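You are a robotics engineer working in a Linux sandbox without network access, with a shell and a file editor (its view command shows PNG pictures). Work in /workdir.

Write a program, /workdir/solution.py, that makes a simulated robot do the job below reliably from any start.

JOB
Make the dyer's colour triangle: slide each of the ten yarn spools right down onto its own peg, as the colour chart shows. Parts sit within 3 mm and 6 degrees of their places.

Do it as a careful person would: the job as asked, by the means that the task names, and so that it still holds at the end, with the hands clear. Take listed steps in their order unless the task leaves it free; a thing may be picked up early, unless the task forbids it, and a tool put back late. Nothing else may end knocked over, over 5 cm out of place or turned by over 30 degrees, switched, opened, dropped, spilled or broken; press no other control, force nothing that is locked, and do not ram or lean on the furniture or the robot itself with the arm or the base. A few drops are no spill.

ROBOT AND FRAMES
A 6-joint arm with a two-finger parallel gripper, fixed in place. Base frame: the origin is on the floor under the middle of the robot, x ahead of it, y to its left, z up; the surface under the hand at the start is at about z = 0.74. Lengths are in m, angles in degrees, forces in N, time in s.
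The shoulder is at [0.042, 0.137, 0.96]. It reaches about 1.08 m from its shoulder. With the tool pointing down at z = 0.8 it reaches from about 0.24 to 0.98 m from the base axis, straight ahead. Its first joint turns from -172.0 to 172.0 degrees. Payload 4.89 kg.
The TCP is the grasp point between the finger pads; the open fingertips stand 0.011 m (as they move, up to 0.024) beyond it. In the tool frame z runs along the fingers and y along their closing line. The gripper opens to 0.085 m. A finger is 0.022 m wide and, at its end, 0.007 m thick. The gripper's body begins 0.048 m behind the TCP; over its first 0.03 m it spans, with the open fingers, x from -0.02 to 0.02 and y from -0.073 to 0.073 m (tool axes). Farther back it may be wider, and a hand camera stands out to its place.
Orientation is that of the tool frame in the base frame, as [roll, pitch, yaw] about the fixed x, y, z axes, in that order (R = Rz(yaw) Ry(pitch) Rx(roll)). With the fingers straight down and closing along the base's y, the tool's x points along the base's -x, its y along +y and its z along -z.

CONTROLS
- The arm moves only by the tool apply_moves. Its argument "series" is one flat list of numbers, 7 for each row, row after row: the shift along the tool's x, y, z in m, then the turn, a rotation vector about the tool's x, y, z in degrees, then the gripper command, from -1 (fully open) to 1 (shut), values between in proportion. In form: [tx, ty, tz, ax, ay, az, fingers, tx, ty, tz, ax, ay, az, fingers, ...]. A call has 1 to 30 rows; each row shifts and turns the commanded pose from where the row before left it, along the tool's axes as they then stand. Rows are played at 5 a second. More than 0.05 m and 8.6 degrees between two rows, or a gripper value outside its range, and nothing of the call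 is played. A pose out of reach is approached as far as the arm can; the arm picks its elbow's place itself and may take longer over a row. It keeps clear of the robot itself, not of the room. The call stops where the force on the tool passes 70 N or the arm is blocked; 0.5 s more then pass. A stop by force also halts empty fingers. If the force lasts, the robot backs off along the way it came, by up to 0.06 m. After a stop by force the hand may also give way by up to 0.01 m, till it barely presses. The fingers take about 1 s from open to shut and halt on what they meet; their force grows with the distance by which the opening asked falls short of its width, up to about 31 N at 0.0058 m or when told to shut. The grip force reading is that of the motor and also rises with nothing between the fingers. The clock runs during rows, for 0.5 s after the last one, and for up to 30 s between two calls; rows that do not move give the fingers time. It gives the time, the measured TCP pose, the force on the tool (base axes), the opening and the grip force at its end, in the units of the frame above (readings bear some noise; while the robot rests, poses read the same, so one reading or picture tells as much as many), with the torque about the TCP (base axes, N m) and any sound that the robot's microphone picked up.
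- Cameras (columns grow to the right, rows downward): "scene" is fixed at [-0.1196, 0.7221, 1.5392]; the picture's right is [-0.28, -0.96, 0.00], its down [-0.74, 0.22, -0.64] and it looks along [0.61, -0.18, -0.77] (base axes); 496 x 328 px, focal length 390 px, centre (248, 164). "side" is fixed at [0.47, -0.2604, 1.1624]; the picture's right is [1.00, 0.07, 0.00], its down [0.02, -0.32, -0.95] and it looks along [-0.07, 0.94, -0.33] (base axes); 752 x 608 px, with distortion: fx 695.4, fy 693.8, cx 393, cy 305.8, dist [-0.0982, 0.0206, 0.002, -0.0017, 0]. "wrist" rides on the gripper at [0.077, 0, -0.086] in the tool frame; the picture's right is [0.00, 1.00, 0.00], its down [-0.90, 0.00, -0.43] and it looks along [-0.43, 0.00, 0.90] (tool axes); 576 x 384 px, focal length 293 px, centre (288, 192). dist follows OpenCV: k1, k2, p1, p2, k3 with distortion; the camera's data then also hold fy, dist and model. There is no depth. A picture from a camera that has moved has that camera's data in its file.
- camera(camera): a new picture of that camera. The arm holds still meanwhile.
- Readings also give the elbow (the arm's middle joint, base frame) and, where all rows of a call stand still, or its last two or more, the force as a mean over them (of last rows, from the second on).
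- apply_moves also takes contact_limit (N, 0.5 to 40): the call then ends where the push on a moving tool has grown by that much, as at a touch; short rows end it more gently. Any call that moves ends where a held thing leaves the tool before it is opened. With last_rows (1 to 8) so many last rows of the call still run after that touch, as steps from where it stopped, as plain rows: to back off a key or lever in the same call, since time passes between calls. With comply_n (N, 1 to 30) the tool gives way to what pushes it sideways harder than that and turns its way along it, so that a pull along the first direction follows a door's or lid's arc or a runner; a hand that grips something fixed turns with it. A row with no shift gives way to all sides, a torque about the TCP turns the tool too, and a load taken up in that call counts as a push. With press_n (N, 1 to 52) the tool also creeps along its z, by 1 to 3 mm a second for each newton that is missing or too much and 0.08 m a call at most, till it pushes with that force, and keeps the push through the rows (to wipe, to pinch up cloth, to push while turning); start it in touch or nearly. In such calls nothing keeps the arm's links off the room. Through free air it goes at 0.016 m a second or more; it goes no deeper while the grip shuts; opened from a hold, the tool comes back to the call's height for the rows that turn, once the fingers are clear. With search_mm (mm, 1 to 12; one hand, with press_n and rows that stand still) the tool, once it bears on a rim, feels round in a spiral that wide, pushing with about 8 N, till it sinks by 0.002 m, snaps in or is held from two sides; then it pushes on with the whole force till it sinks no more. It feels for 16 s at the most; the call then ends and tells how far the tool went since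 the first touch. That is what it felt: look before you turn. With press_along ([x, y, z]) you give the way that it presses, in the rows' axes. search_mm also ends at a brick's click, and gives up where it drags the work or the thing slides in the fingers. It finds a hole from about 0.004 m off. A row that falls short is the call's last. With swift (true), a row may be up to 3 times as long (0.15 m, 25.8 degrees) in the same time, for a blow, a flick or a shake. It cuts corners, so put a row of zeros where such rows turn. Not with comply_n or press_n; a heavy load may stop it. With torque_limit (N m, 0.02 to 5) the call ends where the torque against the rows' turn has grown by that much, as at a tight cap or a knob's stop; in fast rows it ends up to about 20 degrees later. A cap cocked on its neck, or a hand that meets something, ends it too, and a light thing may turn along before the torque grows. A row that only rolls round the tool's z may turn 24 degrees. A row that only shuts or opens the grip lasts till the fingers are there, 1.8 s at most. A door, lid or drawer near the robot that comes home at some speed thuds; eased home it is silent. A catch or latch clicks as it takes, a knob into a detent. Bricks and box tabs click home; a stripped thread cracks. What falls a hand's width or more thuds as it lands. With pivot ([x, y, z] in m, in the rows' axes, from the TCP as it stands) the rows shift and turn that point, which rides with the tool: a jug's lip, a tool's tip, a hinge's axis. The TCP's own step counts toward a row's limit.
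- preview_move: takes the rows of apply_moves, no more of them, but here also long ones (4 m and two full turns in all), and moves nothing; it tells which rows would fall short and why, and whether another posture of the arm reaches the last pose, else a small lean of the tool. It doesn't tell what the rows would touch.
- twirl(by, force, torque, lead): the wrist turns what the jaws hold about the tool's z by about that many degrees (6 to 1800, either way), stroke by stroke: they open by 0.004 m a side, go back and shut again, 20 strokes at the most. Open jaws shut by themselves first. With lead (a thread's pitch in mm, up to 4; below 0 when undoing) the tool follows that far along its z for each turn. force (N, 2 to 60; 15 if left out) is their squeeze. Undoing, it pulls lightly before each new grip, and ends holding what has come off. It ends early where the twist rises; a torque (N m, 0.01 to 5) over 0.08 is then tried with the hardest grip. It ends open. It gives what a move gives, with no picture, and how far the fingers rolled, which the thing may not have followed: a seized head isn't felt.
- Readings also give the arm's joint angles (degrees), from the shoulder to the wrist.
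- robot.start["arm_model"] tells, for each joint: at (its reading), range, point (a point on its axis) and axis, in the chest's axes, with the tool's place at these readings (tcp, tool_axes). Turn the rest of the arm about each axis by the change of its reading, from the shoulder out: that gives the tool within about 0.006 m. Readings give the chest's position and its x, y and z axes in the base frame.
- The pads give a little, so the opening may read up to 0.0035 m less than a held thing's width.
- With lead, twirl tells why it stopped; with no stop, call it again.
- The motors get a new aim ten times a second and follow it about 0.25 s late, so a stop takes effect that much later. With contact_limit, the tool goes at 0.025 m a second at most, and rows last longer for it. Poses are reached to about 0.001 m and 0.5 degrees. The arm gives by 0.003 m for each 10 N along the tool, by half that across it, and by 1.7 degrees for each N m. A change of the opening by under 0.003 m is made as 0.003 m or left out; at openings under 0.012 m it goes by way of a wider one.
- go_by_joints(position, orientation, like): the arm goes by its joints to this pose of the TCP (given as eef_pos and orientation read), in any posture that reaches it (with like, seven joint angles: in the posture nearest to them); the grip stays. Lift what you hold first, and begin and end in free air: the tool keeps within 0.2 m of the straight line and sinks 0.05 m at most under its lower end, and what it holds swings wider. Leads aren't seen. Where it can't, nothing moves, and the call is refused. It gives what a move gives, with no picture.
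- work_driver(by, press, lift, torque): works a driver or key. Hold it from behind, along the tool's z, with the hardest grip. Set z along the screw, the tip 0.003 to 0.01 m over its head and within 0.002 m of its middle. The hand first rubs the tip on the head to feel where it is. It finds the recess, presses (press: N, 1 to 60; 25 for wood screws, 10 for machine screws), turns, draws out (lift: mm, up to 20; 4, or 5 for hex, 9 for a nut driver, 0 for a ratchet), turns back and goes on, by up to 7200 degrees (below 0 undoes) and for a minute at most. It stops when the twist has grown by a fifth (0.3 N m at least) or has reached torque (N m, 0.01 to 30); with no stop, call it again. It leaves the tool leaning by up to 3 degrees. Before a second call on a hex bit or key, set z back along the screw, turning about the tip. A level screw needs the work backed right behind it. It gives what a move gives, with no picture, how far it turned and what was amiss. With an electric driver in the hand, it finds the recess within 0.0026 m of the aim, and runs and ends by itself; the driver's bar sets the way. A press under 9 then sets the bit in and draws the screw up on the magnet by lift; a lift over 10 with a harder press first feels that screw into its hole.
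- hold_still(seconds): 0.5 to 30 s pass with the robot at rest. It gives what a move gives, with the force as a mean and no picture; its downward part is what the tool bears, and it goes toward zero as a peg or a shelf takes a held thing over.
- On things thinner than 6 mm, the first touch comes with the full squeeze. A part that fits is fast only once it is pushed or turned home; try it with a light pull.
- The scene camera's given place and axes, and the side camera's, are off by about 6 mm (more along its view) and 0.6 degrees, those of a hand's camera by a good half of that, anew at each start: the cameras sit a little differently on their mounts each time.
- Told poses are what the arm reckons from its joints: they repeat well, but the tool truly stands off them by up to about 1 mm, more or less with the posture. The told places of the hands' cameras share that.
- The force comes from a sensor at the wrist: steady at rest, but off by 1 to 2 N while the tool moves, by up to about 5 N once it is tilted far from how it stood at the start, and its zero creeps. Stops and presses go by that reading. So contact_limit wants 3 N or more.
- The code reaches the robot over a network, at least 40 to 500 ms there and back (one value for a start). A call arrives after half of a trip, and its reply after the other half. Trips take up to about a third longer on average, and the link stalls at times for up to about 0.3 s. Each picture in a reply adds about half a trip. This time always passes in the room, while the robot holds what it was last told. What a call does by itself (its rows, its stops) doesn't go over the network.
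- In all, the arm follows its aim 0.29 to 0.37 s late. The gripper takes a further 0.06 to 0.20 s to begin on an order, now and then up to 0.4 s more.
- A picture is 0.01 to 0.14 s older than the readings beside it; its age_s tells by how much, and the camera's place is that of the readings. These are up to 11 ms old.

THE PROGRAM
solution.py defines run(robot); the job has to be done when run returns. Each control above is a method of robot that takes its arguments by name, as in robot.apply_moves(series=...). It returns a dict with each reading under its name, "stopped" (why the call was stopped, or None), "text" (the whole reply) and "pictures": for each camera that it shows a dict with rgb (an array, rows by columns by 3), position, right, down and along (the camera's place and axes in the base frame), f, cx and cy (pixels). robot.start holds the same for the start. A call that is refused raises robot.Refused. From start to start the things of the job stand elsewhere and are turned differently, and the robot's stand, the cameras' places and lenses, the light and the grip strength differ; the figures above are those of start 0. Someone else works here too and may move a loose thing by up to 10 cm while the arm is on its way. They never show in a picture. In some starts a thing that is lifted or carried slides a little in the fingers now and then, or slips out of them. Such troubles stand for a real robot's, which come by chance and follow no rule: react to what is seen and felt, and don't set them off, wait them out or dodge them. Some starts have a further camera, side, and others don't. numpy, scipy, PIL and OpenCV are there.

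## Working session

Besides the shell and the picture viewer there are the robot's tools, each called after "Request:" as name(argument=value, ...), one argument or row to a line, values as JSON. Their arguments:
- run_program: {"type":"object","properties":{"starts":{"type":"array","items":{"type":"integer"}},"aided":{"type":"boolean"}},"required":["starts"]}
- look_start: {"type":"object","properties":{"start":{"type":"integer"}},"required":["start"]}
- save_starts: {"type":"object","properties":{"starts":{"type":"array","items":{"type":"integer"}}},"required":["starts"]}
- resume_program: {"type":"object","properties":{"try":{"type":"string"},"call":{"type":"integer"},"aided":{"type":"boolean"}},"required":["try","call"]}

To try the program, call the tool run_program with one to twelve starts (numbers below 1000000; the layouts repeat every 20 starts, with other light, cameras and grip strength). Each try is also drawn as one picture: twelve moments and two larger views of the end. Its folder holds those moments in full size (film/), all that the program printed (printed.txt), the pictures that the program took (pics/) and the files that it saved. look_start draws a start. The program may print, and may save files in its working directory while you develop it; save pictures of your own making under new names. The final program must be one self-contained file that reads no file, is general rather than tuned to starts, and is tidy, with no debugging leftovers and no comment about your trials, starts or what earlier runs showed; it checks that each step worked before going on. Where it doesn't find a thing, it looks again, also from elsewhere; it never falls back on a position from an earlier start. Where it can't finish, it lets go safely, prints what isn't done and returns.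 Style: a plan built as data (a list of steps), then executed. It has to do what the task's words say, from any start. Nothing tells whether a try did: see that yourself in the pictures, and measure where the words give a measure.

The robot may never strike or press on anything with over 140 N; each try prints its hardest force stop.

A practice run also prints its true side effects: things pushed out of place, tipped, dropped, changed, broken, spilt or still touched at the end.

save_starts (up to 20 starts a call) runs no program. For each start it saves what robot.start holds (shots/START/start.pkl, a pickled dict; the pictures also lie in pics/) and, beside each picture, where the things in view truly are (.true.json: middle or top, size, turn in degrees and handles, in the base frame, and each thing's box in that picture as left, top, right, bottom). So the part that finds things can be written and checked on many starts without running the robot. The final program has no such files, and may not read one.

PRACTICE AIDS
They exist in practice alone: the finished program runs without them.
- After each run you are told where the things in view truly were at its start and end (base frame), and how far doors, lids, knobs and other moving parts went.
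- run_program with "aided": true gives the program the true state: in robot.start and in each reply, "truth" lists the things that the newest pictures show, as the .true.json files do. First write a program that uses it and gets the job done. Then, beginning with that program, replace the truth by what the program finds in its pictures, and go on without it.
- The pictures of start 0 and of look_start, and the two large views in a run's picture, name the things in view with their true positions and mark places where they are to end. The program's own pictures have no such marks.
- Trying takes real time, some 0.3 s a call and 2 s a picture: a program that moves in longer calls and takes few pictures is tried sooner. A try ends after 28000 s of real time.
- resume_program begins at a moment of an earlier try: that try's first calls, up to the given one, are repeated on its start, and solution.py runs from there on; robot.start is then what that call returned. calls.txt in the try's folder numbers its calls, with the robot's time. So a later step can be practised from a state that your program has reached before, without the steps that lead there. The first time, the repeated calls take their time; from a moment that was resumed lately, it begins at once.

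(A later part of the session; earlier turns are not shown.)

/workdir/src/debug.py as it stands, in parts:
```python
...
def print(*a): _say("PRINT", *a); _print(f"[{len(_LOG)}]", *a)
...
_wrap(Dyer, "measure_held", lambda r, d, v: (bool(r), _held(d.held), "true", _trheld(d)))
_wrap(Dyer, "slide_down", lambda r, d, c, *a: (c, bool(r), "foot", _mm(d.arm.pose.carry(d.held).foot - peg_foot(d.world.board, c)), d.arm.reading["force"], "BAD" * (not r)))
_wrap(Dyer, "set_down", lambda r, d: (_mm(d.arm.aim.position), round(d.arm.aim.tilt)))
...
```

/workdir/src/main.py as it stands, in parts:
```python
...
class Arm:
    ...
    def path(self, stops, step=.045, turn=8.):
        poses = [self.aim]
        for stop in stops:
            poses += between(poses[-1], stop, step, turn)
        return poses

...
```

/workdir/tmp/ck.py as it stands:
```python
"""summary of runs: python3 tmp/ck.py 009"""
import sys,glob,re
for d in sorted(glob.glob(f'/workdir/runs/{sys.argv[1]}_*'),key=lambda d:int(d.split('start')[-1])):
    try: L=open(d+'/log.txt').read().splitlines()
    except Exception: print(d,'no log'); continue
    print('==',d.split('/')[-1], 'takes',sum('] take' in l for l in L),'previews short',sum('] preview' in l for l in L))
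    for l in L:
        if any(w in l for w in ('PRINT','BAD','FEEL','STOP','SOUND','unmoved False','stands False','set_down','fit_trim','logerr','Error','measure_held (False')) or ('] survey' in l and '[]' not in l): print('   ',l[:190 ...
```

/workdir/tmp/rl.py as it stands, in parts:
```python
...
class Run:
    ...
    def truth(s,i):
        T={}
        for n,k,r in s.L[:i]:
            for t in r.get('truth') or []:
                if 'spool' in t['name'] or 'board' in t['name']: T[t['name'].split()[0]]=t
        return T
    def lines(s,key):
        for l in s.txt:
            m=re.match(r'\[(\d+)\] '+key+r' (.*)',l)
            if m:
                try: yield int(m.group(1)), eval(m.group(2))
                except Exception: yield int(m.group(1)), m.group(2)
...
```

```bash
cd /workdir && python3 tmp/ck.py 011; python3 tmp/ck.py 010 | cut -c1-170 | head -150
```

```text
== 011_start108 takes 10 previews short 0
    [15] fit_trim (5, [0.9, 0.9, -2.1], [0.15, 0.02, -0.38], [448.3, 469.8, 766.2], (314.88), 0.3)
    [26] PRINT place yellow: the yellow spool was not between the fingers
    [42] slide_down logerr TypeError("<lambda>() got an unexpected keyword argument 'feel'")
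    [58] slide_down logerr TypeError("<lambda>() got an unexpected keyword argument 'feel'")
    [75] slide_down logerr TypeError("<lambda>() got an unexpected keyword argument 'feel'")
    [92] slide_down logerr TypeError("<lambda>() got an unexpected keyword argument 'feel'")
    [108] slide_down logerr TypeError("<lambda>() got an unexpected keyword argument 'feel'")
    [125] slide_down logerr TypeError("<lambda>() got an unexpected keyword argument 'feel'")
    [141] slide_down logerr TypeError("<lambda>() got an unexpected keyword argument 'feel'")
    [157] slide_down logerr TypeError("<lambda>() got an unexpected keyword argument 'feel'")
    [174] slide_down logerr TypeError("<lambda>() got an unexpected keyword argument 'feel'")
    [191] slide_down logerr TypeError("<lambda>() got an unexpected keyword argument 'feel'")
    [204] PRINT All ten spools sit on their pegs.
== 011_start109 takes 10 previews short 0
    [15] fit_trim (5, [0.6, 1.2, -5.3], [-0.13, 0.0, 0.0], [448.7, 469.6, 766.1], (314.99), 0.5)
    [31] slide_down logerr TypeError("<lambda>() got an unexpected keyword argument 'feel'")
    [47] slide_down logerr TypeError("<lambda>() got an unexpected keyword argument 'feel'")
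    [63] slide_down logerr TypeError("<lambda>() got an unexpected keyword argument 'feel'")
    [79] slide_down logerr TypeError("<lambda>() got an unexpected keyword argument 'feel'")
    [95] slide_down logerr TypeError("<lambda>() got an unexpected keyword argument 'feel'")
    [111] slide_down logerr TypeError("<lambda>() got an unexpected keyword argument 'feel'")
    [127] slide_down logerr TypeError("<lambda>() got an unexpected keyword argument 'feel'")
    [143] slide_down logerr TypeError("<lambda>() got an unexpected keyword argument 'feel'")
    [159] slide_down logerr TypeError("<lambda>() got an unexpected keyword argument 'feel'")
    [175] slide_down logerr TypeError("<lambda>() got an unexpected keyword argument 'feel'")
    [188] PRINT All ten spools sit on their pegs.
== 011_start111 takes 10 previews short 0
    [15] fit_trim (5, [1.9, 0.9, -1.4], [-0.01, -0.23, -0.18], [519.0, 470.3, 766.3], (314.93), 0.4)
    [31] slide_down logerr TypeError("<lambda>() got an unexpected keyword argument 'feel'")
    [48] slide_down logerr TypeError("<lambda>() got an unexpected keyword argument 'feel'")
    [64] slide_down logerr TypeError("<lambda>() got an unexpected keyword argument 'feel'")
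    [80] slide_down logerr TypeError("<lambda>() got an unexpected keyword argument 'feel'")
    [96] slide_down logerr TypeError("<lambda>() got an unexpected keyword argument 'feel'")
    [112] slide_down logerr TypeError("<lambda>() got an unexpected keyword argument 'feel'")
    [128] slide_down logerr TypeError("<lambda>() got an unexpected keyword argument 'feel'")
    [144] slide_down logerr TypeError("<lambda>() got an unexpected keyword argument 'feel'")
    [160] slide_down logerr TypeError("<lambda>() got an unexpected keyword argument 'feel'")
    [185] slide_down logerr TypeError("<lambda>() got an unexpected keyword argument 'feel'")
    [198] PRINT All ten spools sit on their pegs.
== 011_start112 takes 10 previews short 0
    [15] fit_trim (5, [0.4, 0.9, 3.5], [0.03, -0.02, -0.05], [599.6, 16.2, 766.7], (269.95), 0.4)
    [31] slide_down logerr TypeError("<lambda>() got an unexpected keyword argument 'feel'")
    [47] slide_down logerr TypeError("<lambda>() got an unexpected keyword argument 'feel'")
    [63] slide_down logerr TypeError("<lambda>() got an unexpected keyword argument 'feel'")
    [79] slide_down logerr TypeError("<lambda>() got an unexpected keyword argument 'feel'")
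    [95] slide_down logerr TypeError("<lambda>() got an unexpected keyword argument 'feel'")
    [111] slide_down logerr TypeError("<lambda>() got an unexpected keyword argument 'feel'")
    [127] slide_down logerr TypeError("<lambda>() got an unexpected keyword argument 'feel'")
    [143] slide_down logerr TypeError("<lambda>() got an unexpected keyword argument 'feel'")
    [159] slide_down logerr TypeError("<lambda>() got an unexpected keyword argument 'feel'")
    [175] slide_down logerr TypeError("<lambda>() got an unexpected keyword argument 'feel'")
    [191] PRINT All ten spools sit on their pegs.
== 011_start114 takes 10 previews short 2
    [17] fit_trim (5, [-4.3, -3.3, 0.6], [-0.15, -0.25, -0.06], [518.7, 540.8, 765.6], (314.98), 0.3)
    [33] slide_down logerr TypeError("<lambda>() got an unexpected keyword argument 'feel'")
    [49] slide_down logerr TypeError("<lambda>() got an unexpected keyword argument 'feel'")
    [65] slide_down logerr TypeError("<lambda>() got an unexpected keyword argument 'feel'")
    [82] slide_down logerr TypeError("<lambda>() got an unexpected keyword argument 'feel'")
    [93] PRINT place teal: the teal spool was not between the fingers
    [110] slide_down logerr TypeError("<lambda>() got an unexpected keyword argument 'feel'")
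    [127] slide_down logerr TypeError("<lambda>() got an unexpected keyword argument 'feel'")
    [144] slide_down logerr TypeError("<lambda>() got an unexpected keyword argument 'feel'")
    [160] slide_down logerr TypeError("<lambda>() got an unexpected keyword argument 'feel'")
    [177] slide_down logerr TypeError("<lambda>() got an unexpected keyword argument 'feel'")
    [193] slide_down logerr TypeError("<lambda>() got an unexpected keyword argument 'feel'")
    [206] PRINT All ten spools sit on their pegs.
== 011_start115 takes 10 previews short 0
    [15] fit_trim (5, [-1.7, -0.3, 1.8], [-0.07, -0.12, -0.14], [600.5, -35.2, 766.8], (270.0), 0.4)
    [32] slide_down logerr TypeError("<lambda>() got an unexpected keyword argument 'feel'")
    [48] slide_down logerr TypeError("<lambda>() got an unexpected keyword argument 'feel'")
    [64] slide_down logerr TypeError("<lambda>() got an unexpected keyword argument 'feel'")
    [81] slide_down logerr TypeError("<lambda>() got an unexpected keyword argument 'feel'")
    [97] slide_down logerr TypeError("<lambda>() got an unexpected keyword argument 'feel'")
    [113] slide_down logerr TypeError("<lambda>() got an unexpected keyword argument 'feel'")
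    [129] slide_down logerr TypeError("<lambda>() got an unexpected keyword argument 'feel'")
    [145] slide_down logerr TypeError("<lambda>() got an unexpected keyword argument 'feel'")
    [161] slide_down logerr TypeError("<lambda>() got an unexpected keyword argument 'feel'")
    [177] slide_down logerr TypeError("<lambda>() got an unexpected keyword argument 'feel'")
    [190] PRINT All ten spools sit on their pegs.
== 011_start116 takes 10 previews short 0
    [15] fit_trim (5, [-0.2, -2.6, -6.1], [0.29, -0.19, -0.16], [554.3, 433.3, 766.5], (314.99), 0.3)
    [31] slide_down logerr TypeError("<lambda>() got an unexpected keyword argument 'feel'")
    [47] slide_down logerr TypeError("<lambda>() got an unexpected keyword argument 'feel'")
    [64] slide_down logerr TypeError("<lambda>() got an unexpected keyword argument 'feel'")
    [75] PRINT place teal: the teal spool was not between the fingers
    [92] slide_down logerr TypeError("<lambda>() got an unexpected keyword argument 'feel'")
    [108] slide_down logerr TypeError("<lambda>() got an unexpected keyword argument 'feel'")
    [125] slide_down logerr TypeError("<lambda>() got an unexpected keyword argument 'feel'")
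    [142] slide_down logerr TypeError("<lambda>() got an unexpected keyword argument 'feel'")
    [158] slide_down logerr TypeError("<lambda>() got an unexpected keyword argument 'feel'")
    [175] slide_down logerr TypeError("<lambda>() got an unexpected keyword argument 'feel'")
    [192] slide_down logerr TypeError("<lambda>() got an unexpected keyword argument 'feel'")
    [199] slide_down logerr TypeError("<lambda>() got an unexpected keyword argument 'feel'")
    [212] PRINT All ten spools sit on their pegs.
== 011_start117 takes 10 previews short 0
    [15] fit_trim (5, [-1.8, -0.7, 2.8], [-0.01, -0.1, 0.27], [554.0, 362.8, 766.3], (314.91), 0.4)
    [26] PRINT place yellow: the yellow spool was not between the fingers
    [43] slide_down logerr TypeError("<lambda>() got an unexpected keyword argument 'feel'")
    [59] slide_down logerr TypeError("<lambda>() got an unexpected keyword argument 'feel'")
    [76] slide_down logerr TypeError("<lambda>() got an unexpected keyword argument 'feel'")
    [92] slide_down logerr TypeError("<lambda>() got an unexpected keyword argument 'feel'")
    [108] slide_down logerr TypeError("<lambda>() got an unexpected keyword argument 'feel'")
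    [125] slide_down logerr TypeError("<lambda>() got an unexpected keyword argument 'feel'")
    [132] slide_down logerr TypeError("<lambda>() got an unexpected keyword argument 'feel'")
    [148] slide_down logerr TypeError("<lambda>() got an unexpected keyword argument 'feel'")
    [164] slide_down logerr TypeError("<lambda>() got an unexpected keyword argument 'feel'")
    [180] slide_down logerr TypeError("<lambda>() got an unexpected keyword argument 'feel'")
    [197] slide_down logerr TypeError("<lambda>() got an unexpected keyword argument 'feel'")
    [210] PRINT All ten spools sit on their pegs.
== 011_start118 takes 10 previews short 0
    [15] fit_trim (5, [0.7, -1.7, -0.1], [-0.1, -0.13, -0.05], [483.4, 505.6, 766.4], (315.04), 0.3)
    [31] slide_down logerr TypeError("<lambda>() got an unexpected keyword argument 'feel'")
    [47] slide_down logerr TypeError("<lambda>() got an unexpected keyword argument 'feel'")
    [63] slide_down logerr TypeError("<lambda>() got an unexpected keyword argument 'feel'")
    [79] slide_down logerr TypeError("<lambda>() got an unexpected keyword argument 'feel'")
    [95] slide_down logerr TypeError("<lambda>() got an unexpected keyword argument 'feel'")
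    [111] slide_down logerr TypeError("<lambda>() got an unexpected keyword argument 'feel'")
    [127] slide_down logerr TypeError("<lambda>() got an unexpected keyword argument 'feel'")
    [143] slide_down logerr TypeError("<lambda>() got an unexpected keyword argument 'feel'")
    [160] slide_down logerr TypeError("<lambda>() got an unexpected keyword argument 'feel'")
    [176] slide_down logerr TypeError("<lambda>() got an unexpected keyword argument 'feel'")
    [189] PRINT All ten spools sit on their pegs.
== 010_start6 takes 10 previews short 0
    [15] fit_trim (5, [3.3, -1.1, 6.4], [-0.09, -0.16, 0.02], [483.3, 505.4, 766.9], (314.95), 0.2)
    [31] slide_down logerr TypeError("<lambda>() got an unexpected keyword argument 'feel'")
    [47] slide_down logerr TypeError("<lambda>() got an unexpected keyword argument 'feel'")
    [63] slide_down logerr TypeError("<lambda>() got an unexpected keyword argument 'feel'")
    [79] slide_down logerr TypeError("<lambda>() got an unexpected keyword argument 'feel'")
    [95] slide_down logerr TypeError("<lambda>() got an unexpected keyword argument 'feel'")
    [111] slide_down logerr TypeError("<lambda>() got an unexpected keyword argument 'feel'")
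    [127] slide_down logerr TypeError("<lambda>() got an unexpected keyword argument 'feel'")
    [143] slide_down logerr TypeError("<lambda>() got an unexpected keyword argument 'feel'")
    [159] slide_down logerr TypeError("<lambda>() got an unexpected keyword argument 'feel'")
    [175] slide_down logerr TypeError("<lambda>() got an unexpected keyword argument 'feel'")
    [188] PRINT All ten spools sit on their pegs.
== 010_start7 takes 16 previews short 0
    [15] fit_trim (5, [2.7, -1.9, 3.6], [0.06, -0.29, -0.5], [519.3, 398.2, 766.7], (314.93), 0.4)
    [31] slide_down logerr TypeError("<lambda>() got an unexpected keyword argument 'feel'")
    [44] PRINT DROP at [696.6, 296.5, 863.6]
    [44] PRINT place green: the green spool left the fingers
    [60] slide_down logerr TypeError("<lambda>() got an unexpected keyword argument 'feel'")
    [73] PRINT DROP at [509.3, 484.3, 863.6]
    [73] PRINT place gold: the gold spool left the fingers
    [89] slide_down logerr TypeError("<lambda>() got an unexpected keyword argument 'feel'")
    [104] PRINT DROP at [563.9, 353.5, 848.9]
    [104] PRINT place teal: the teal spool left the fingers
    [128] set_down ([757.2, 279.1, 839.4], 54)
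    [137] SOUND heard: thud None
    [138] PRINT DROP at [575.2, 358.8, 863.2]
    [138] PRINT place teal: the teal spool left the fingers
    [162] set_down ([757.8, 278.9, 838.6], 54)
    [175] slide_down logerr TypeError("<lambda>() got an unexpected keyword argument 'feel'")
    [191] slide_down logerr TypeError("<lambda>() got an unexpected keyword argument 'feel'")
    [207] slide_down logerr TypeError("<lambda>() got an unexpected keyword argument 'feel'")
    [223] slide_down logerr TypeError("<lambda>() got an unexpected keyword argument 'feel'")
    [239] slide_down logerr TypeError("<lambda>() got an unexpected keyword argument 'feel'")
    [255] slide_down logerr TypeError("<lambda>() got an unexpected keyword argument 'feel'")
    [271] slide_down logerr TypeError("<lambda>() got an unexpected keyword argument 'feel'")
    [284] PRINT All ten spools sit on their pegs.
== 010_start8 takes 15 previews short 0
    [15] fit_trim (5, [-0.7, -1.8, 0.0], [-0.21, -0.0, 0.05], [448.8, 468.1, 766.4], (314.94), 0.3)
    [32] slide_down logerr TypeError("<lambda>() got an unexpected keyword argument 'feel'")
    [49] slide_down logerr TypeError("<lambda>() got an unexpected keyword argument 'feel'")
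    [65] slide_down logerr TypeError("<lambda>() got an unexpected keyword argument 'feel'")
    [78] PRINT DROP at [409.2, 566.4, 862.6]
    [78] PRINT place orange: the orange spool left the fingers
    [102] set_down ([380.3, 694.6, 836.3], 0)
    [123] set_down ([385.8, 685.1, 839.5], 54)
    [137] slide_down logerr TypeError("<lambda>() got an unexpected keyword argument 'feel'")
    [153] slide_down logerr TypeError("<lambda>() got an unexpected keyword argument 'feel'")
    [166] PRINT DROP at [533.7, 457.7, 862.7]
    [166] PRINT place brown: the brown spool left the fingers
    [182] slide_down logerr TypeError("<lambda>() got an unexpected keyword argument 'feel'")
    [195] PRINT DROP at [430.4, 402.0, 862.5]
    [195] PRINT place red: the red spool left the fingers
    [210] PRINT DROP at [340.0, 496.7, 849.4]
    [210] PRINT place red: the red spool left the fingers
    [222] PRINT place red: there is no room to take the red spool
    [234] PRINT place red: there is no room to take the red spool
    [247] slide_down logerr TypeError("<lambda>() got an unexpected keyword argument 'feel'")
    [266] slide_down logerr TypeError("<lambda>() got an unexpected keyword argument 'feel'")
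    [282] slide_down logerr TypeError("<lambda>() got an unexpected keyword argument 'feel'")
    [306] PRINT place red: there is no room to take the red spool
    [318] PRINT place red: there is no room to take the red spool
    [330] PRINT place red: there is no room to take the red spool
    [342] PRINT place red: there is no room to take the red spool
    [363] PRINT place red: there is no room to take the red spool
    [375] PRINT place red: there is no room to take the red spool
    [387] PRINT place red: there is no room to take the red spool
    [399] PRINT place red: there is no room to take the red spool
    [412] PRINT Not done: red not seen on their pegs.
== 010_start9 takes 10 previews short 0
    [15] fit_trim (5, [0.2, -1.0, 5.1], [0.24, 0.06, 0.34], [448.4, 470.6, 766.6], (315.04), 0.5)
    [31] slide_down logerr TypeError("<lambda>() got an unexpected keyword argument 'feel'")
    [47] slide_down logerr TypeError("<lambda>() got an unexpected keyword argument 'feel'")
    [62] PRINT DROP at [511.1, 486.7, 850.1]
    [62] PRINT place green: the green spool left the fingers
    [74] PRINT place green: there is no room to take the green spool
    [86] PRINT place green: there is no room to take the green spool
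    [98] PRINT place green: there is no room to take the green spool
    [110] PRINT DROP at [403.9, 515.9, 850.6]
    [110] PRINT place orange: the orange spool left the fingers
    [122] PRINT place orange: there is no room to take the orange spool
    [134] PRINT place orange: there is no room to take the orange spool
    [146] PRINT place orange: there is no room to take the orange spool
    [159] slide_down logerr TypeError("<lambda>() got an unexpected keyword argument 'feel'")
    [174] PRINT DROP at [449.3, 470.3, 850.4]
    [174] PRINT place brown: the brown spool left the fingers
    [186] PRINT place brown: there is no room to take the brown spool
    [198] PRINT place brown: there is no room to take the brown spool
    [210] PRINT place brown: there is no room to take the brown spool
    [223] slide_down logerr TypeError("<lambda>() got an unexpected keyword argument 'feel'")
    [238] PRINT DROP at [477.1, 362.7, 851.0]
    [238] PRINT place blue: the blue spool left the fingers
    [250] PRINT place blue: there is no room to take the blue spool
    [262] PRINT place blue: there is no room to take the blue spool
    [274] PRINT place blue: there is no room to take the blue spool
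    [287] slide_down logerr TypeError("<lambda>() got an unexpected keyword argument 'feel'")
    [303] slide_down logerr TypeError("<lambda>() got an unexpected keyword argument 'feel'")
    [327] PRINT place green: there is no room to take the brown spool
    [339] PRINT place green: there is no room to take the brown spool
    [351] PRINT place green: there is no room to take the brown spool
    [363] PRINT place green: there is no room to take the brown spool
    [372] PRINT place orange: there is no room to take the orange spool
    [384] PRINT place orange: there is no room to take the orange spool
    [396] PRINT place orange: there is no room to take the orange spool
    [408] PRINT place orange: there is no room to take the orange spool
    [417] PRINT place brown: there is no room to take the brown spool
    [429] PRINT place brown: there is no room to take the brown spool
    [441] PRINT place brown: there is no room to take the brown spool
    [453] PRINT place brown: there is no room to take the brown spool
    [462] PRINT place blue: there is no room to take the blue spool
    [474] PRINT place blue: there is no room to take the blue spool
    [486] PRINT place blue: there is no room to take the blue spool
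    [498] PRINT place blue: there is no room to take the blue spool
    [519] PRINT place green: there is no room to take the brown spool
    [531] PRINT place green: there is no room to take the brown spool
    [543] PRINT place green: there is no room to take the brown spool
    [555] PRINT place green: there is no room to take the brown spool
    [564] PRINT place orange: there is no room to take the orange spool
    [576] PRINT place orange: there is no room to take the orange spool
    [588] PRINT place orange: there is no room to take the orange spool
    [600] PRINT place orange: there is no room to take the orange spool
    [609] PRINT place brown: there is no room to take the brown spool
    [614] PRINT CAP
== 010_start11 takes 14 previews short 0
    [15] fit_trim (5, [2.6, 1.9, 5.1], [0.1, 0.36, 0.26], [519.1, 470.2, 766.3], (315.07), 0.3)
    [27] STOP stopped in row 6: the held thing left the tool; the commanded pose is now the measured one [0.6567, 0.3843, 0.8624] 0.0
    [27] PRINT place yellow: the yellow spool left the fingers
    [44] slide_down logerr TypeError("<lambda>() got an unexpected keyword argument 'feel'")
    [60] slide_down logerr TypeError("<lambda>() got an unexpected keyword argument 'feel'")
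    [75] PRINT DROP at [536.3, 531.6, 848.0]
    [75] PRINT place gold: the gold spool left the fingers
    [87] PRINT place gold: there is no room to take the gold spool
    [99] PRINT place gold: there is no room to take the gold spool
    [111] PRINT place gold: there is no room to take the gold spool
    [121] PRINT DROP at [468.2, 545.3, 862.2]
    [121] PRINT place teal: the teal spool left the fingers
    [138] slide_down logerr TypeError("<lambda>() got an unexpected keyword argument 'feel'")
    [155] slide_down logerr TypeError("<lambda>() got an unexpected keyword argument 'feel'")
    [168] PRINT DROP at [481.7, 561.8, 862.6]
    [168] PRINT place orange: the orange spool left the fingers
    [181] PRINT DROP at [481.6, 559.5, 862.9]
    [181] PRINT place orange: the orange spool left the fingers
    [197] slide_down logerr TypeError("<lambda>() got an unexpected keyword argument 'feel'")
    [213] slide_down logerr TypeError("<lambda>() got an unexpected keyword argument 'feel'")
    [229] slide_down logerr TypeError("<lambda>() got an unexpected keyword argument 'feel'")
    [245] slide_down logerr TypeError("<lambda>() got an unexpected keyword argument 'feel'")
    [262] slide_down logerr TypeError("<lambda>() got an unexpected keyword argument 'feel'")
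    [286] PRINT place gold: there is no room to take the gold spool
    [298] PRINT place gold: there is no room to take the gold spool
    [310] PRINT place gold: there is no room to take the gold spool
```

View /workdir/runs/011_start114/film.png

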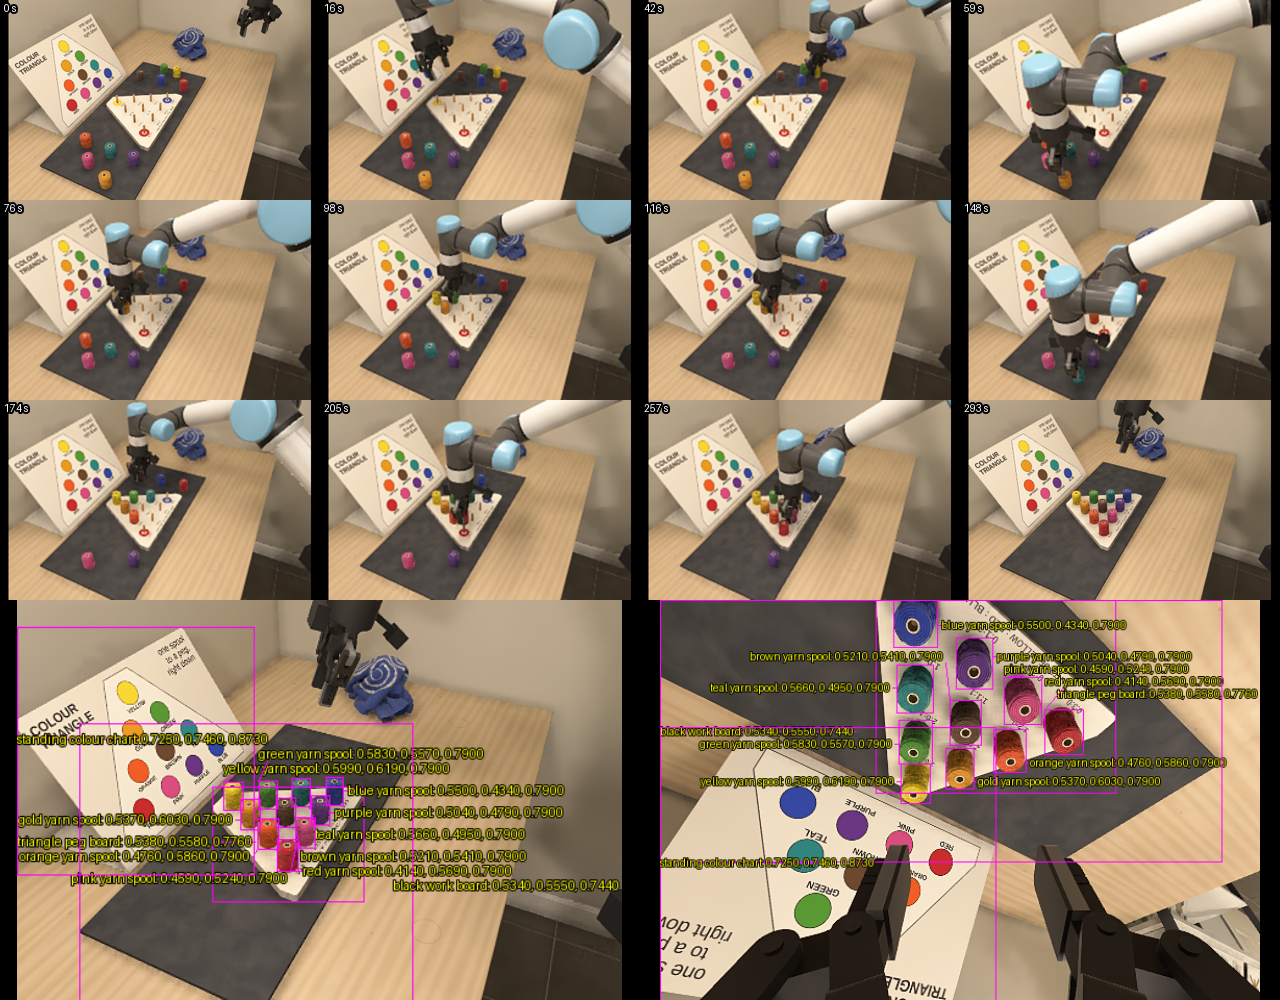

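```bash
cd /workdir && sed -i 's/_wrap(Dyer, "slide_down", lambda r, d, c, \*a:/_wrap(Dyer, "slide_down", lambda r, d, c, *a, **k:/' src/debug.py && grep -n '^\[\(18[4-9]\|19[0-9]\)\]' runs/011_start116/log.txt | cut -c1-200; echo; grep -n '^\[\(11[6-9]\|12[0-9]\|13[0-2]\)\]' runs/011_start117/log.txt | cut -c1-200; echo; grep -n '^\[\(16[0-9]\|17[0-9]\|18[0-5]\)\]' runs/011_start111/log.txt | cut -c1-200; sed -n '188,200p' runs/011_start116/calls.txt | cut -c1-250
```

```text
132:[184] overlap 0.93
133:[185] take ('red', ([-0.3, 0.0, 12.2], -0.1), 0.0335, 259.8)
134:[188] fit_gripped (([-2.5, -0.7, 13.4], -0.5), True, True)
135:[188] measure_held (True, ([-2.5, -0.7, 13.4], -0.5), 'true', None)
136:[188] fit_board ([552.6, 432.2, 766.1], (314.81), 0.79)
137:[190] fit_gripped (([-2.4, -0.7, 13.4], -0.6), True, True)
138:[190] unmoved True
139:[192] slide_down logerr TypeError("<lambda>() got an unexpected keyword argument 'feel'")
140:[196] fit_gripped (([-2.6, -0.7, 13.5], -0.6), True, True)
141:[196] measure_held (True, ([-2.6, -0.7, 13.5], -0.6), 'true', None)
142:[196] fit_board ([552.3, 431.9, 766.1], (314.86), 0.82)
143:[198] fit_gripped (([-2.5, -0.7, 13.5], -0.8), True, True)
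144:[198] unmoved True
145:[199] slide_down logerr TypeError("<lambda>() got an unexpected keyword argument 'feel'")

84:[117] overlap 0.91
85:[118] take ('orange', ([-0.3, -0.0, 12.0], 0.1), 0.0339, 133.5)
86:[121] fit_gripped (([-2.0, -0.3, 13.3], -1.1), True, True)
87:[121] measure_held (True, ([-2.0, -0.3, 13.3], -1.1), 'true', None)
88:[121] fit_board ([553.4, 361.0, 766.4], (314.95), 0.9)
89:[123] fit_gripped (([-1.8, -0.4, 13.2], -1.3), True, True)
90:[123] unmoved True
91:[125] slide_down logerr TypeError("<lambda>() got an unexpected keyword argument 'feel'")
92:[129] fit_gripped (([-2.0, -0.4, 13.4], -1.1), True, True)
93:[129] measure_held (True, ([-2.0, -0.4, 13.4], -1.1), 'true', None)
94:[129] fit_board ([553.6, 362.4, 765.9], (315.06), 0.94)
95:[131] fit_gripped (([-1.9, -0.4, 13.3], -1.3), True, True)
96:[131] unmoved True
97:[132] slide_down logerr TypeError("<lambda>() got an unexpected keyword argument 'feel'")

119:[160] slide_down logerr TypeError("<lambda>() got an unexpected keyword argument 'feel'")
120:[166] fit_outlines (1, ([168.0, 714.7, 755.6], [0.22, 0.97, 0.0]), 0.6)
121:[172] fit_outlines (3, ([166.5, 712.0, 759.6], [-0.01, -0.01, 1.0]), 0.94)
122:[172] fit_outlines (3, ([166.3, 713.6, 755.6], [-0.99, -0.11, 0.0]), 0.59)
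123:[175] overlap 0.95
124:[175] approach ('gold', (([166.5, 712.0, 759.6], [-0.01, -0.01, 1.0]), 0, 0), 'true', None)
125:[178] overlap 0.94
126:[179] take ('gold', ([-1.1, -0.0, 12.3], 0.8), 0.0328, 202.5)
127:[182] fit_gripped (([0.6, 0.9, 9.6], -0.4), True, True)
128:[182] measure_held (True, ([0.6, 0.9, 9.6], -0.4), 'true', None)
129:[182] fit_board ([519.3, 471.1, 765.9], (314.98), 1.0)
130:[184] fit_gripped (([0.6, 0.8, 9.6], -0.4), True, True)
131:[184] unmoved True
132:[185] slide_down logerr TypeError("<lambda>() got an unexpected keyword argument 'feel'")
188 263.2 s camera
189 265.0 s apply_moves
190 265.3 s camera
191 267.3 s apply_moves
192 268.6 s apply_moves
193 269.7 s apply_moves
194 270.1 s preview_move
195 271.3 s apply_moves
196 271.6 s camera
197 273.2 s apply_moves
198 273.6 s camera
199 277.0 s apply_moves
200 278.5 s apply_moves
```

```bash
cd /workdir && cat > tmp/cases.py <<'E'
import sys; sys.path.insert(0,'/workdir/tmp')
from rl import *
for st in (8,9,11,12):
    R=Run(f'/workdir/runs/010_start{st}')
    seen=set()
    for i,l in R.lines('PRINT'):
        if 'no room' in str(l):
            c=str(l).split('the ')[-1].split()[0]
            T=R.truth(i); t=T[c]
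            key=(c,tuple(np.round(t['centre'],2)))
            if key in seen: continue
            seen.add(key)
            print(st,i,c,t['centre'],t['tilt'],t['yaw'],[x for j,x in R.lines('fit_outlines') if j<=i][-2:])
print(T['triangle'], t)
E
python3 tmp/cases.py; grep -n "PRINT\|set_down\|STOP\|preview" runs/010_start12/log.txt | head -40 | cut -c1-220
```

```text
8 222 red [0.36, 0.517, 0.783] 90 -42.0 [(3, ([361.0, 515.5, 780.4], [0.7, 0.69, 0.16]), 0.92), (3, ([359.8, 514.2, 782.7], [0.71, 0.7, 0.0]), 0.9)]
9 74 green [0.541, 0.513, 0.783] 90 124.0 [(3, ([541.3, 515.2, 782.2], [0.81, 0.57, 0.11]), 0.94), (3, ([541.0, 515.2, 782.6], [0.83, 0.55, 0.0]), 0.93)]
9 122 orange [0.423, 0.547, 0.783] 90 148.0 [(3, ([424.2, 549.2, 778.4], [0.52, 0.85, 0.11]), 0.87), (3, ([424.1, 546.9, 782.8], [0.52, 0.86, 0.0]), 0.84)]
9 186 brown [0.48, 0.494, 0.784] 90 -63.0 [(3, ([482.9, 495.3, 779.6], [0.89, 0.4, 0.21]), 0.86), (3, ([480.2, 494.9, 782.9], [0.92, 0.39, 0.0]), 0.83)]
9 250 blue [0.51, 0.386, 0.783] 90 133.0 [(3, ([509.7, 387.9, 781.0], [0.68, 0.72, 0.13]), 0.9), (3, ([508.8, 386.9, 783.0], [0.69, 0.73, 0.0]), 0.89)]
11 87 gold [0.554, 0.559, 0.783] 90 144.0 [(3, ([555.9, 560.4, 777.9], [0.6, 0.79, 0.12]), 0.87), (3, ([555.1, 558.6, 782.5], [0.59, 0.81, 0.0]), 0.84)]
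11 286 gold [0.555, 0.56, 0.783] 90 144.0 [(3, ([556.1, 561.3, 777.4], [0.59, 0.8, 0.12]), 0.87), (3, ([555.9, 559.1, 782.3], [0.59, 0.81, 0.0]), 0.84)]
12 73 green [0.638, -0.157, 0.765] 90 58.0 [(3, ([638.9, -158.0, 763.0], [0.84, -0.54, 0.04]), 0.95), (3, ([638.1, -158.0, 765.0], [0.85, -0.53, 0.0]), 0.94)]
12 278 purple [0.576, -0.018, 0.8] 54 75.0 [(3, ([577.0, -17.9, 796.4], [0.93, 0.03, 0.37]), 0.89), (3, ([577.3, -17.3, 782.8], [1.0, 0.03, 0.0]), 0.79)]
12 338 orange [0.634, 0.09, 0.783] 90 -80.0 [(3, ([636.0, 90.1, 777.2], [0.98, 0.17, 0.11]), 0.88), (3, ([633.3, 89.8, 783.2], [0.99, 0.16, 0.0]), 0.83)]
{'name': 'triangle peg board', 'centre': [0.623, 0.015, 0.776], 'size': [0.3, 0.247, 0.054], 'yaw': -90.0, 'tilt': 0, 'foot_top_z': [0.749, 0.803]} {'name': 'purple yarn spool', 'centre': [0.576, -0.018, 0.795], 'size': [0.034, 0.032, 0.046], 'yaw': 70.0, 'tilt': 45, 'foot_top_z': [0.763, 0.827]}
41:[61] PRINT DROP at [667.6, -17.3, 863.8]
42:[61] PRINT place green: the green spool left the fingers
50:[73] PRINT place green: there is no room to take the green spool
58:[85] PRINT place green: there is no room to take the green spool
66:[97] PRINT place green: there is no room to take the green spool
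73:[107] PRINT DROP at [611.0, 80.4, 863.5]
74:[107] PRINT place orange: the orange spool left the fingers
87:[131] set_down ([741.1, 313.1, 836.0], 0)
95:[148] preview would fall short: row 6, 7, 8, 9 (row 6: joint 3 at its end (1 is at the shoulder); short by 0.002 m and 9.0 degrees; no clear posture reaches the last pose fro
96:[150] PRINT place orange: the arm did not arrive (out of reach)
97:[151] preview would fall short: row 2, 3, 4 (row 2: joint 3 at its end (1 is at the shoulder); short by 0.006 m and 14.0 degrees; no clear posture reaches the last pose from 
98:[156] set_down ([741.5, 323.8, 838.6], 54)
99:[157] preview would fall short: row 1, 2 (row 1: joint 3 at its end (1 is at the shoulder); short by 0.076 m and 0.0 degrees; another posture of the arm reaches the last pose
100:[158] preview would fall short: row 1, 2 (row 1: joint 3 at its end (1 is at the shoulder); short by 0.076 m and 0.0 degrees; another posture of the arm reaches the last pose
101:[159] preview would fall short: row 1, 2 (row 1: joint 3 at its end (1 is at the shoulder); short by 0.054 m and 0.0 degrees; another posture of the arm reaches the last pose
102:[160] preview would fall short: row 1 (row 1: joint 3 at its end (1 is at the shoulder); short by 0.076 m and 0.0 degrees; another posture of the arm reaches the last pose)
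103:[161] preview would fall short: row 1 (row 1: joint 3 at its end (1 is at the shoulder); short by 0.076 m and 0.0 degrees; another posture of the arm reaches the last pose)
104:[162] preview would fall short: row 1 (row 1: joint 3 at its end (1 is at the shoulder); short by 0.054 m and 0.0 degrees; another posture of the arm reaches the last pose)
105:[163] preview would fall short: row 1, 2 (row 1: joint 3 at its end (1 is at the shoulder); short by 0.076 m and 0.0 degrees; another posture of the arm reaches the last pose
106:[164] preview would fall short: row 1, 2 (row 1: joint 3 at its end (1 is at the shoulder); short by 0.076 m and 0.0 degrees; another posture of the arm reaches the last pose
107:[165] preview would fall short: row 1, 2 (row 1: joint 3 at its end (1 is at the shoulder); short by 0.054 m and 0.0 degrees; another posture of the arm reaches the last pose
108:[165] PRINT place orange: the peg board is not in view
109:[166] preview would fall short: row 1, 2 (row 1: joint 3 at its end (1 is at the shoulder); short by 0.076 m and 0.0 degrees; another posture of the arm reaches the last pose
110:[167] preview would fall short: row 1, 2 (row 1: joint 3 at its end (1 is at the shoulder); short by 0.076 m and 0.0 degrees; another posture of the arm reaches the last pose
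111:[168] preview would fall short: row 1, 2 (row 1: joint 3 at its end (1 is at the shoulder); short by 0.054 m and 0.0 degrees; another posture of the arm reaches the last pose
112:[169] preview would fall short: row 1 (row 1: joint 3 at its end (1 is at the shoulder); short by 0.076 m and 0.0 degrees; another posture of the arm reaches the last pose)
113:[170] preview would fall short: row 1 (row 1: joint 3 at its end (1 is at the shoulder); short by 0.076 m and 0.0 degrees; another posture of the arm reaches the last pose)
114:[171] preview would fall short: row 1 (row 1: joint 3 at its end (1 is at the shoulder); short by 0.054 m and 0.0 degrees; another posture of the arm reaches the last pose)
115:[172] preview would fall short: row 1, 2 (row 1: joint 3 at its end (1 is at the shoulder); short by 0.076 m and 0.0 degrees; another posture of the arm reaches the last pose
116:[173] preview would fall short: row 1, 2 (row 1: joint 3 at its end (1 is at the shoulder); short by 0.076 m and 0.0 degrees; another posture of the arm reaches the last pose
117:[174] preview would fall short: row 1, 2 (row 1: joint 3 at its end (1 is at the shoulder); short by 0.054 m and 0.0 degrees; another posture of the arm reaches the last pose
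118:[174] PRINT place orange: the peg board is not in view
188:[266] PRINT DROP at [542.9, -17.2, 849.7]
189:[266] PRINT place purple: the purple spool left the fingers
198:[278] PRINT place purple: there is no room to take the purple spool
207:[290] PRINT place purple: there is no room to take the purple spool
216:[302] PRINT place purple: there is no room to take the purple spool
235:[326] PRINT DROP at [598.3, 78.4, 849.4]
236:[326] PRINT place orange: the orange spool left the fingers
246:[338] PRINT place orange: there is no room to take the orange spool
```

```bash
cd /workdir && for s in 117 116 108 114; do echo == $s; grep "fit_board\|measure_held" runs/011_start$s/log.txt | cut -c1-100 | sed -n '6,40p'; done; python3 - <<'E'
import sys; sys.path.insert(0,'/workdir/tmp')
from rl import *
for st,a,b in ((117,122,133),(116,189,200)):
    R=Run(f'/workdir/runs/011_start{st}')
    for i in range(a,b):
        n,k,r=R.L[i-1]
        if n=='apply_moves': print(st,i,r['eef_pos'],r['force'],r['stopped'] and r['stopped'][:60],{a:b for a,b in k.items() if a!='series'})
E
```

```text
== 117
[18] fit_board ([552.8, 362.0, 766.1], (314.81), 0.91)
[29] fit_board ([554.3, 362.3, 766.2], (314.86), 0.91)
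[39] measure_held (True, ([-2.0, -0.4, 13.4], -0.3), 'true', None)
[39] fit_board ([553.9, 363.1, 766.2], (314.92), 0.93)
[56] measure_held (True, ([-2.1, -0.4, 13.1], -1.1), 'true', None)
[56] fit_board ([553.6, 362.9, 765.2], (315.0), 0.98)
[72] measure_held (True, ([-1.3, -0.1, 11.9], -1.5), 'true', None)
[72] fit_board ([553.4, 362.6, 766.1], (315.02), 1.0)
[89] measure_held (True, ([-1.5, -0.4, 13.5], -0.5), 'true', None)
[89] fit_board ([553.3, 362.4, 766.1], (314.99), 0.92)
[105] measure_held (True, ([-2.2, -0.4, 14.2], -1.5), 'true', None)
[105] fit_board ([553.5, 362.8, 766.4], (314.94), 0.98)
[121] measure_held (True, ([-2.0, -0.3, 13.3], -1.1), 'true', None)
[121] fit_board ([553.4, 361.0, 766.4], (314.95), 0.9)
[129] measure_held (True, ([-2.0, -0.4, 13.4], -1.1), 'true', None)
[129] fit_board ([553.6, 362.4, 765.9], (315.06), 0.94)
[145] measure_held (True, ([-1.2, -0.5, 11.9], -0.5), 'true', None)
[145] fit_board ([553.0, 362.7, 766.1], (315.1), 0.91)
[161] measure_held (True, ([-2.2, -0.3, 13.1], -0.8), 'true', None)
[161] fit_board ([553.4, 362.4, 765.7], (315.08), 0.94)
[177] measure_held (True, ([-1.2, -0.4, 12.2], -1.0), 'true', None)
[177] fit_board ([553.7, 362.6, 765.6], (315.33), 0.87)
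[193] measure_held (True, ([-2.4, -0.4, 12.6], -1.1), 'true', None)
[193] fit_board ([552.9, 361.7, 765.6], (314.76), 0.79)
[203] fit_board ([553.4, 360.7, 765.6], (315.11), 1.0)
[206] fit_board ([553.6, 361.7, 765.6], (315.06), 1.0)
[209] fit_board ([552.9, 361.5, 765.6], (315.04), 1.0)
== 116
[18] fit_board ([554.2, 433.0, 766.5], (314.96), 0.9)
[28] measure_held (True, ([-0.4, -0.7, 13.4], -1.5), 'true', None)
[28] fit_board ([554.0, 433.2, 766.1], (315.0), 0.93)
[44] measure_held (True, ([-1.7, -0.7, 13.0], -1.7), 'true', None)
[44] fit_board ([554.3, 433.3, 766.2], (314.98), 0.97)
[60] measure_held (True, ([-2.5, -0.6, 13.0], -1.1), 'true', None)
[60] fit_board ([553.9, 433.2, 766.1], (314.99), 1.0)
[78] fit_board ([554.1, 432.6, 766.1], (315.08), 0.88)
[88] measure_held (True, ([-1.6, -0.6, 14.0], -1.1), 'true', None)
[88] fit_board ([553.9, 433.3, 766.3], (315.0), 0.9)
[105] measure_held (True, ([-0.9, -0.6, 13.0], -1.3), 'true', None)
[105] fit_board ([553.6, 432.9, 766.2], (314.9), 0.97)
[121] measure_held (True, ([-1.3, -0.4, 12.9], -0.9), 'true', None)
[121] fit_board ([553.4, 433.0, 766.3], (314.94), 0.94)
[138] measure_held (True, ([-1.0, -0.5, 12.2], -0.2), 'true', None)
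[138] fit_board ([553.2, 433.0, 766.3], (314.95), 0.93)
[155] measure_held (True, ([-0.6, -0.4, 12.4], -0.8), 'true', None)
[155] fit_board ([553.2, 432.6, 766.2], (314.95), 0.95)
[171] measure_held (True, ([-0.9, -0.4, 13.8], -1.3), 'true', None)
[171] fit_board ([553.1, 432.6, 766.1], (315.02), 0.96)
[188] measure_held (True, ([-2.5, -0.7, 13.4], -0.5), 'true', None)
[188] fit_board ([552.6, 432.2, 766.1], (314.81), 0.79)
[196] measure_held (True, ([-2.6, -0.7, 13.5], -0.6), 'true', None)
[196] fit_board ([552.3, 431.9, 766.1], (314.86), 0.82)
[205] fit_board ([552.2, 432.2, 766.1], (315.09), 1.0)
[208] fit_board ([552.8, 432.6, 766.1], (315.12), 1.0)
[211] fit_board ([552.2, 431.8, 766.1], (315.09), 1.0)
== 108
[18] fit_board ([448.4, 469.7, 766.2], (314.81), 0.93)
[29] fit_board ([448.4, 469.9, 766.2], (314.84), 0.93)
[39] measure_held (True, ([0.3, 0.4, 11.9], 0.1), 'true', None)
[39] fit_board ([447.8, 470.3, 766.1], (314.89), 0.91)
[55] measure_held (True, ([1.1, 0.4, 10.9], 0.2), 'true', None)
[55] fit_board ([448.0, 470.0, 765.9], (314.89), 1.0)
[71] measure_held (True, ([2.1, -0.1, 11.5], -0.6), 'true', None)
[71] fit_board ([447.9, 470.0, 765.9], (314.87), 0.98)
[88] measure_held (True, ([2.1, 0.6, 10.8], -0.2), 'true', None)
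[88] fit_board ([448.0, 470.5, 766.3], (315.0), 0.94)
[105] measure_held (True, ([0.8, 0.4, 11.7], -0.3), 'true', None)
[105] fit_board ([448.4, 470.7, 766.3], (314.95), 0.9)
[121] measure_held (True, ([0.9, 0.3, 12.0], -0.2), 'true', None)
[121] fit_board ([448.3, 470.9, 766.2], (314.98), 0.97)
[138] measure_held (True, ([0.9, 0.3, 11.0], -0.2), 'true', None)
[138] fit_board ([448.3, 470.6, 766.4], (314.95), 0.87)
[154] measure_held (True, ([0.8, 0.4, 12.1], -0.3), 'true', None)
[154] fit_board ([448.6, 471.1, 766.3], (314.91), 0.87)
[170] measure_held (True, ([1.5, 0.5, 11.5], -0.0), 'true', None)
[170] fit_board ([448.5, 471.0, 766.1], (315.04), 1.0)
[187] measure_held (True, ([1.4, 0.2, 11.3], -0.2), 'true', None)
[187] fit_board ([448.7, 471.2, 766.1], (315.03), 0.92)
[197] fit_board ([448.6, 471.4, 766.1], (314.99), 1.0)
[200] fit_board ([448.6, 471.2, 766.1], (314.89), 1.0)
[203] fit_board ([449.1, 471.5, 766.1], (314.97), 1.0)
== 114
[20] fit_board ([518.6, 541.1, 765.5], (314.92), 0.93)
[30] measure_held (True, ([1.8, 1.0, 9.9], 0.3), 'true', None)
[30] fit_board ([518.4, 540.8, 765.5], (314.98), 0.95)
[46] measure_held (True, ([0.6, 1.2, 11.1], 0.3), 'true', None)
[46] fit_board ([518.4, 541.1, 765.5], (314.98), 1.0)
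[62] measure_held (True, ([0.6, 1.0, 11.1], 0.3), 'true', None)
[62] fit_board ([518.1, 541.1, 765.7], (314.98), 0.96)
[78] measure_held (True, ([1.6, 1.2, 10.8], 0.1), 'true', None)
[78] fit_board ([518.7, 540.8, 765.8], (314.99), 0.93)
[96] fit_board ([519.2, 541.2, 764.6], (314.89), 0.9)
[106] measure_held (True, ([1.7, 1.3, 10.6], 0.3), 'true', None)
[106] fit_board ([518.9, 540.9, 765.6], (314.9), 0.89)
[123] measure_held (True, ([1.5, 1.3, 10.8], -0.1), 'true', None)
[123] fit_board ([519.2, 540.8, 765.6], (314.99), 0.93)
[140] measure_held (True, ([1.9, 1.3, 11.2], 0.4), 'true', None)
[140] fit_board ([519.6, 540.8, 765.8], (314.99), 0.87)
[157] measure_held (True, ([1.7, 1.1, 11.6], 0.2), 'true', None)
[157] fit_board ([519.7, 541.4, 765.8], (314.87), 0.91)
[173] measure_held (True, ([1.3, 1.0, 10.2], 0.3), 'true', None)
[173] fit_board ([519.8, 541.1, 765.8], (314.96), 0.98)
[190] measure_held (True, ([1.8, 1.2, 10.2], 0.2), 'true', None)
[190] fit_board ([519.9, 541.0, 765.8], (314.77), 0.92)
[199] fit_board ([519.4, 540.6, 765.8], (314.94), 1.0)
[202] fit_board ([519.1, 540.5, 765.8], (314.9), 1.0)
[205] fit_board ([519.5, 540.8, 765.8], (314.92), 1.0)
117 122 [0.5067, 0.4049, 0.8508] [0.1, 0.2, 0.2] None {}
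117 124 [0.5061, 0.4048, 0.8372] [0.4, -0.1, 0.7] stopped in row 1: the force on the tool changed by as much a {'contact_limit': 6}
117 125 [0.5061, 0.4048, 0.8372] [0.4, 0.2, 1.3] stopped in row 1: the force on the tool changed by as much a {'contact_limit': 9}
117 126 [0.5062, 0.4048, 0.8647] [0.6, -0.2, -0.8] None {}
117 128 [0.516, 0.4131, 0.8643] [0.2, 0.0, -0.4] None {}
117 130 [0.5064, 0.4066, 0.8495] [0.1, -0.3, -0.1] None {}
117 132 [0.5069, 0.4072, 0.8015] [0.8, 0.5, 1.1] stopped in row 2: the force on the tool changed by as much a {'contact_limit': 6}
116 189 [0.4433, 0.4593, 0.8506] [0.1, -0.2, 0.3] None {}
116 191 [0.4424, 0.4593, 0.8372] [0.3, 0.2, 1.2] stopped in row 1: the force on the tool changed by as much a {'contact_limit': 6}
116 192 [0.4424, 0.4593, 0.8372] [0.1, -0.1, 2.0] stopped in row 1: the force on the tool changed by as much a {'contact_limit': 9}
116 193 [0.4426, 0.4593, 0.8646] [-0.4, 0.1, 0.2] None {}
116 195 [0.4515, 0.4687, 0.8642] [-0.3, -0.4, -0.1] None {}
116 197 [0.4429, 0.4587, 0.85] [0.0, 0.2, 0.8] None {}
116 199 [0.4442, 0.4603, 0.8015] [2.7, 0.0, 1.5] stopped in row 2: the force on the tool changed by as much a {'contact_limit': 6}
```

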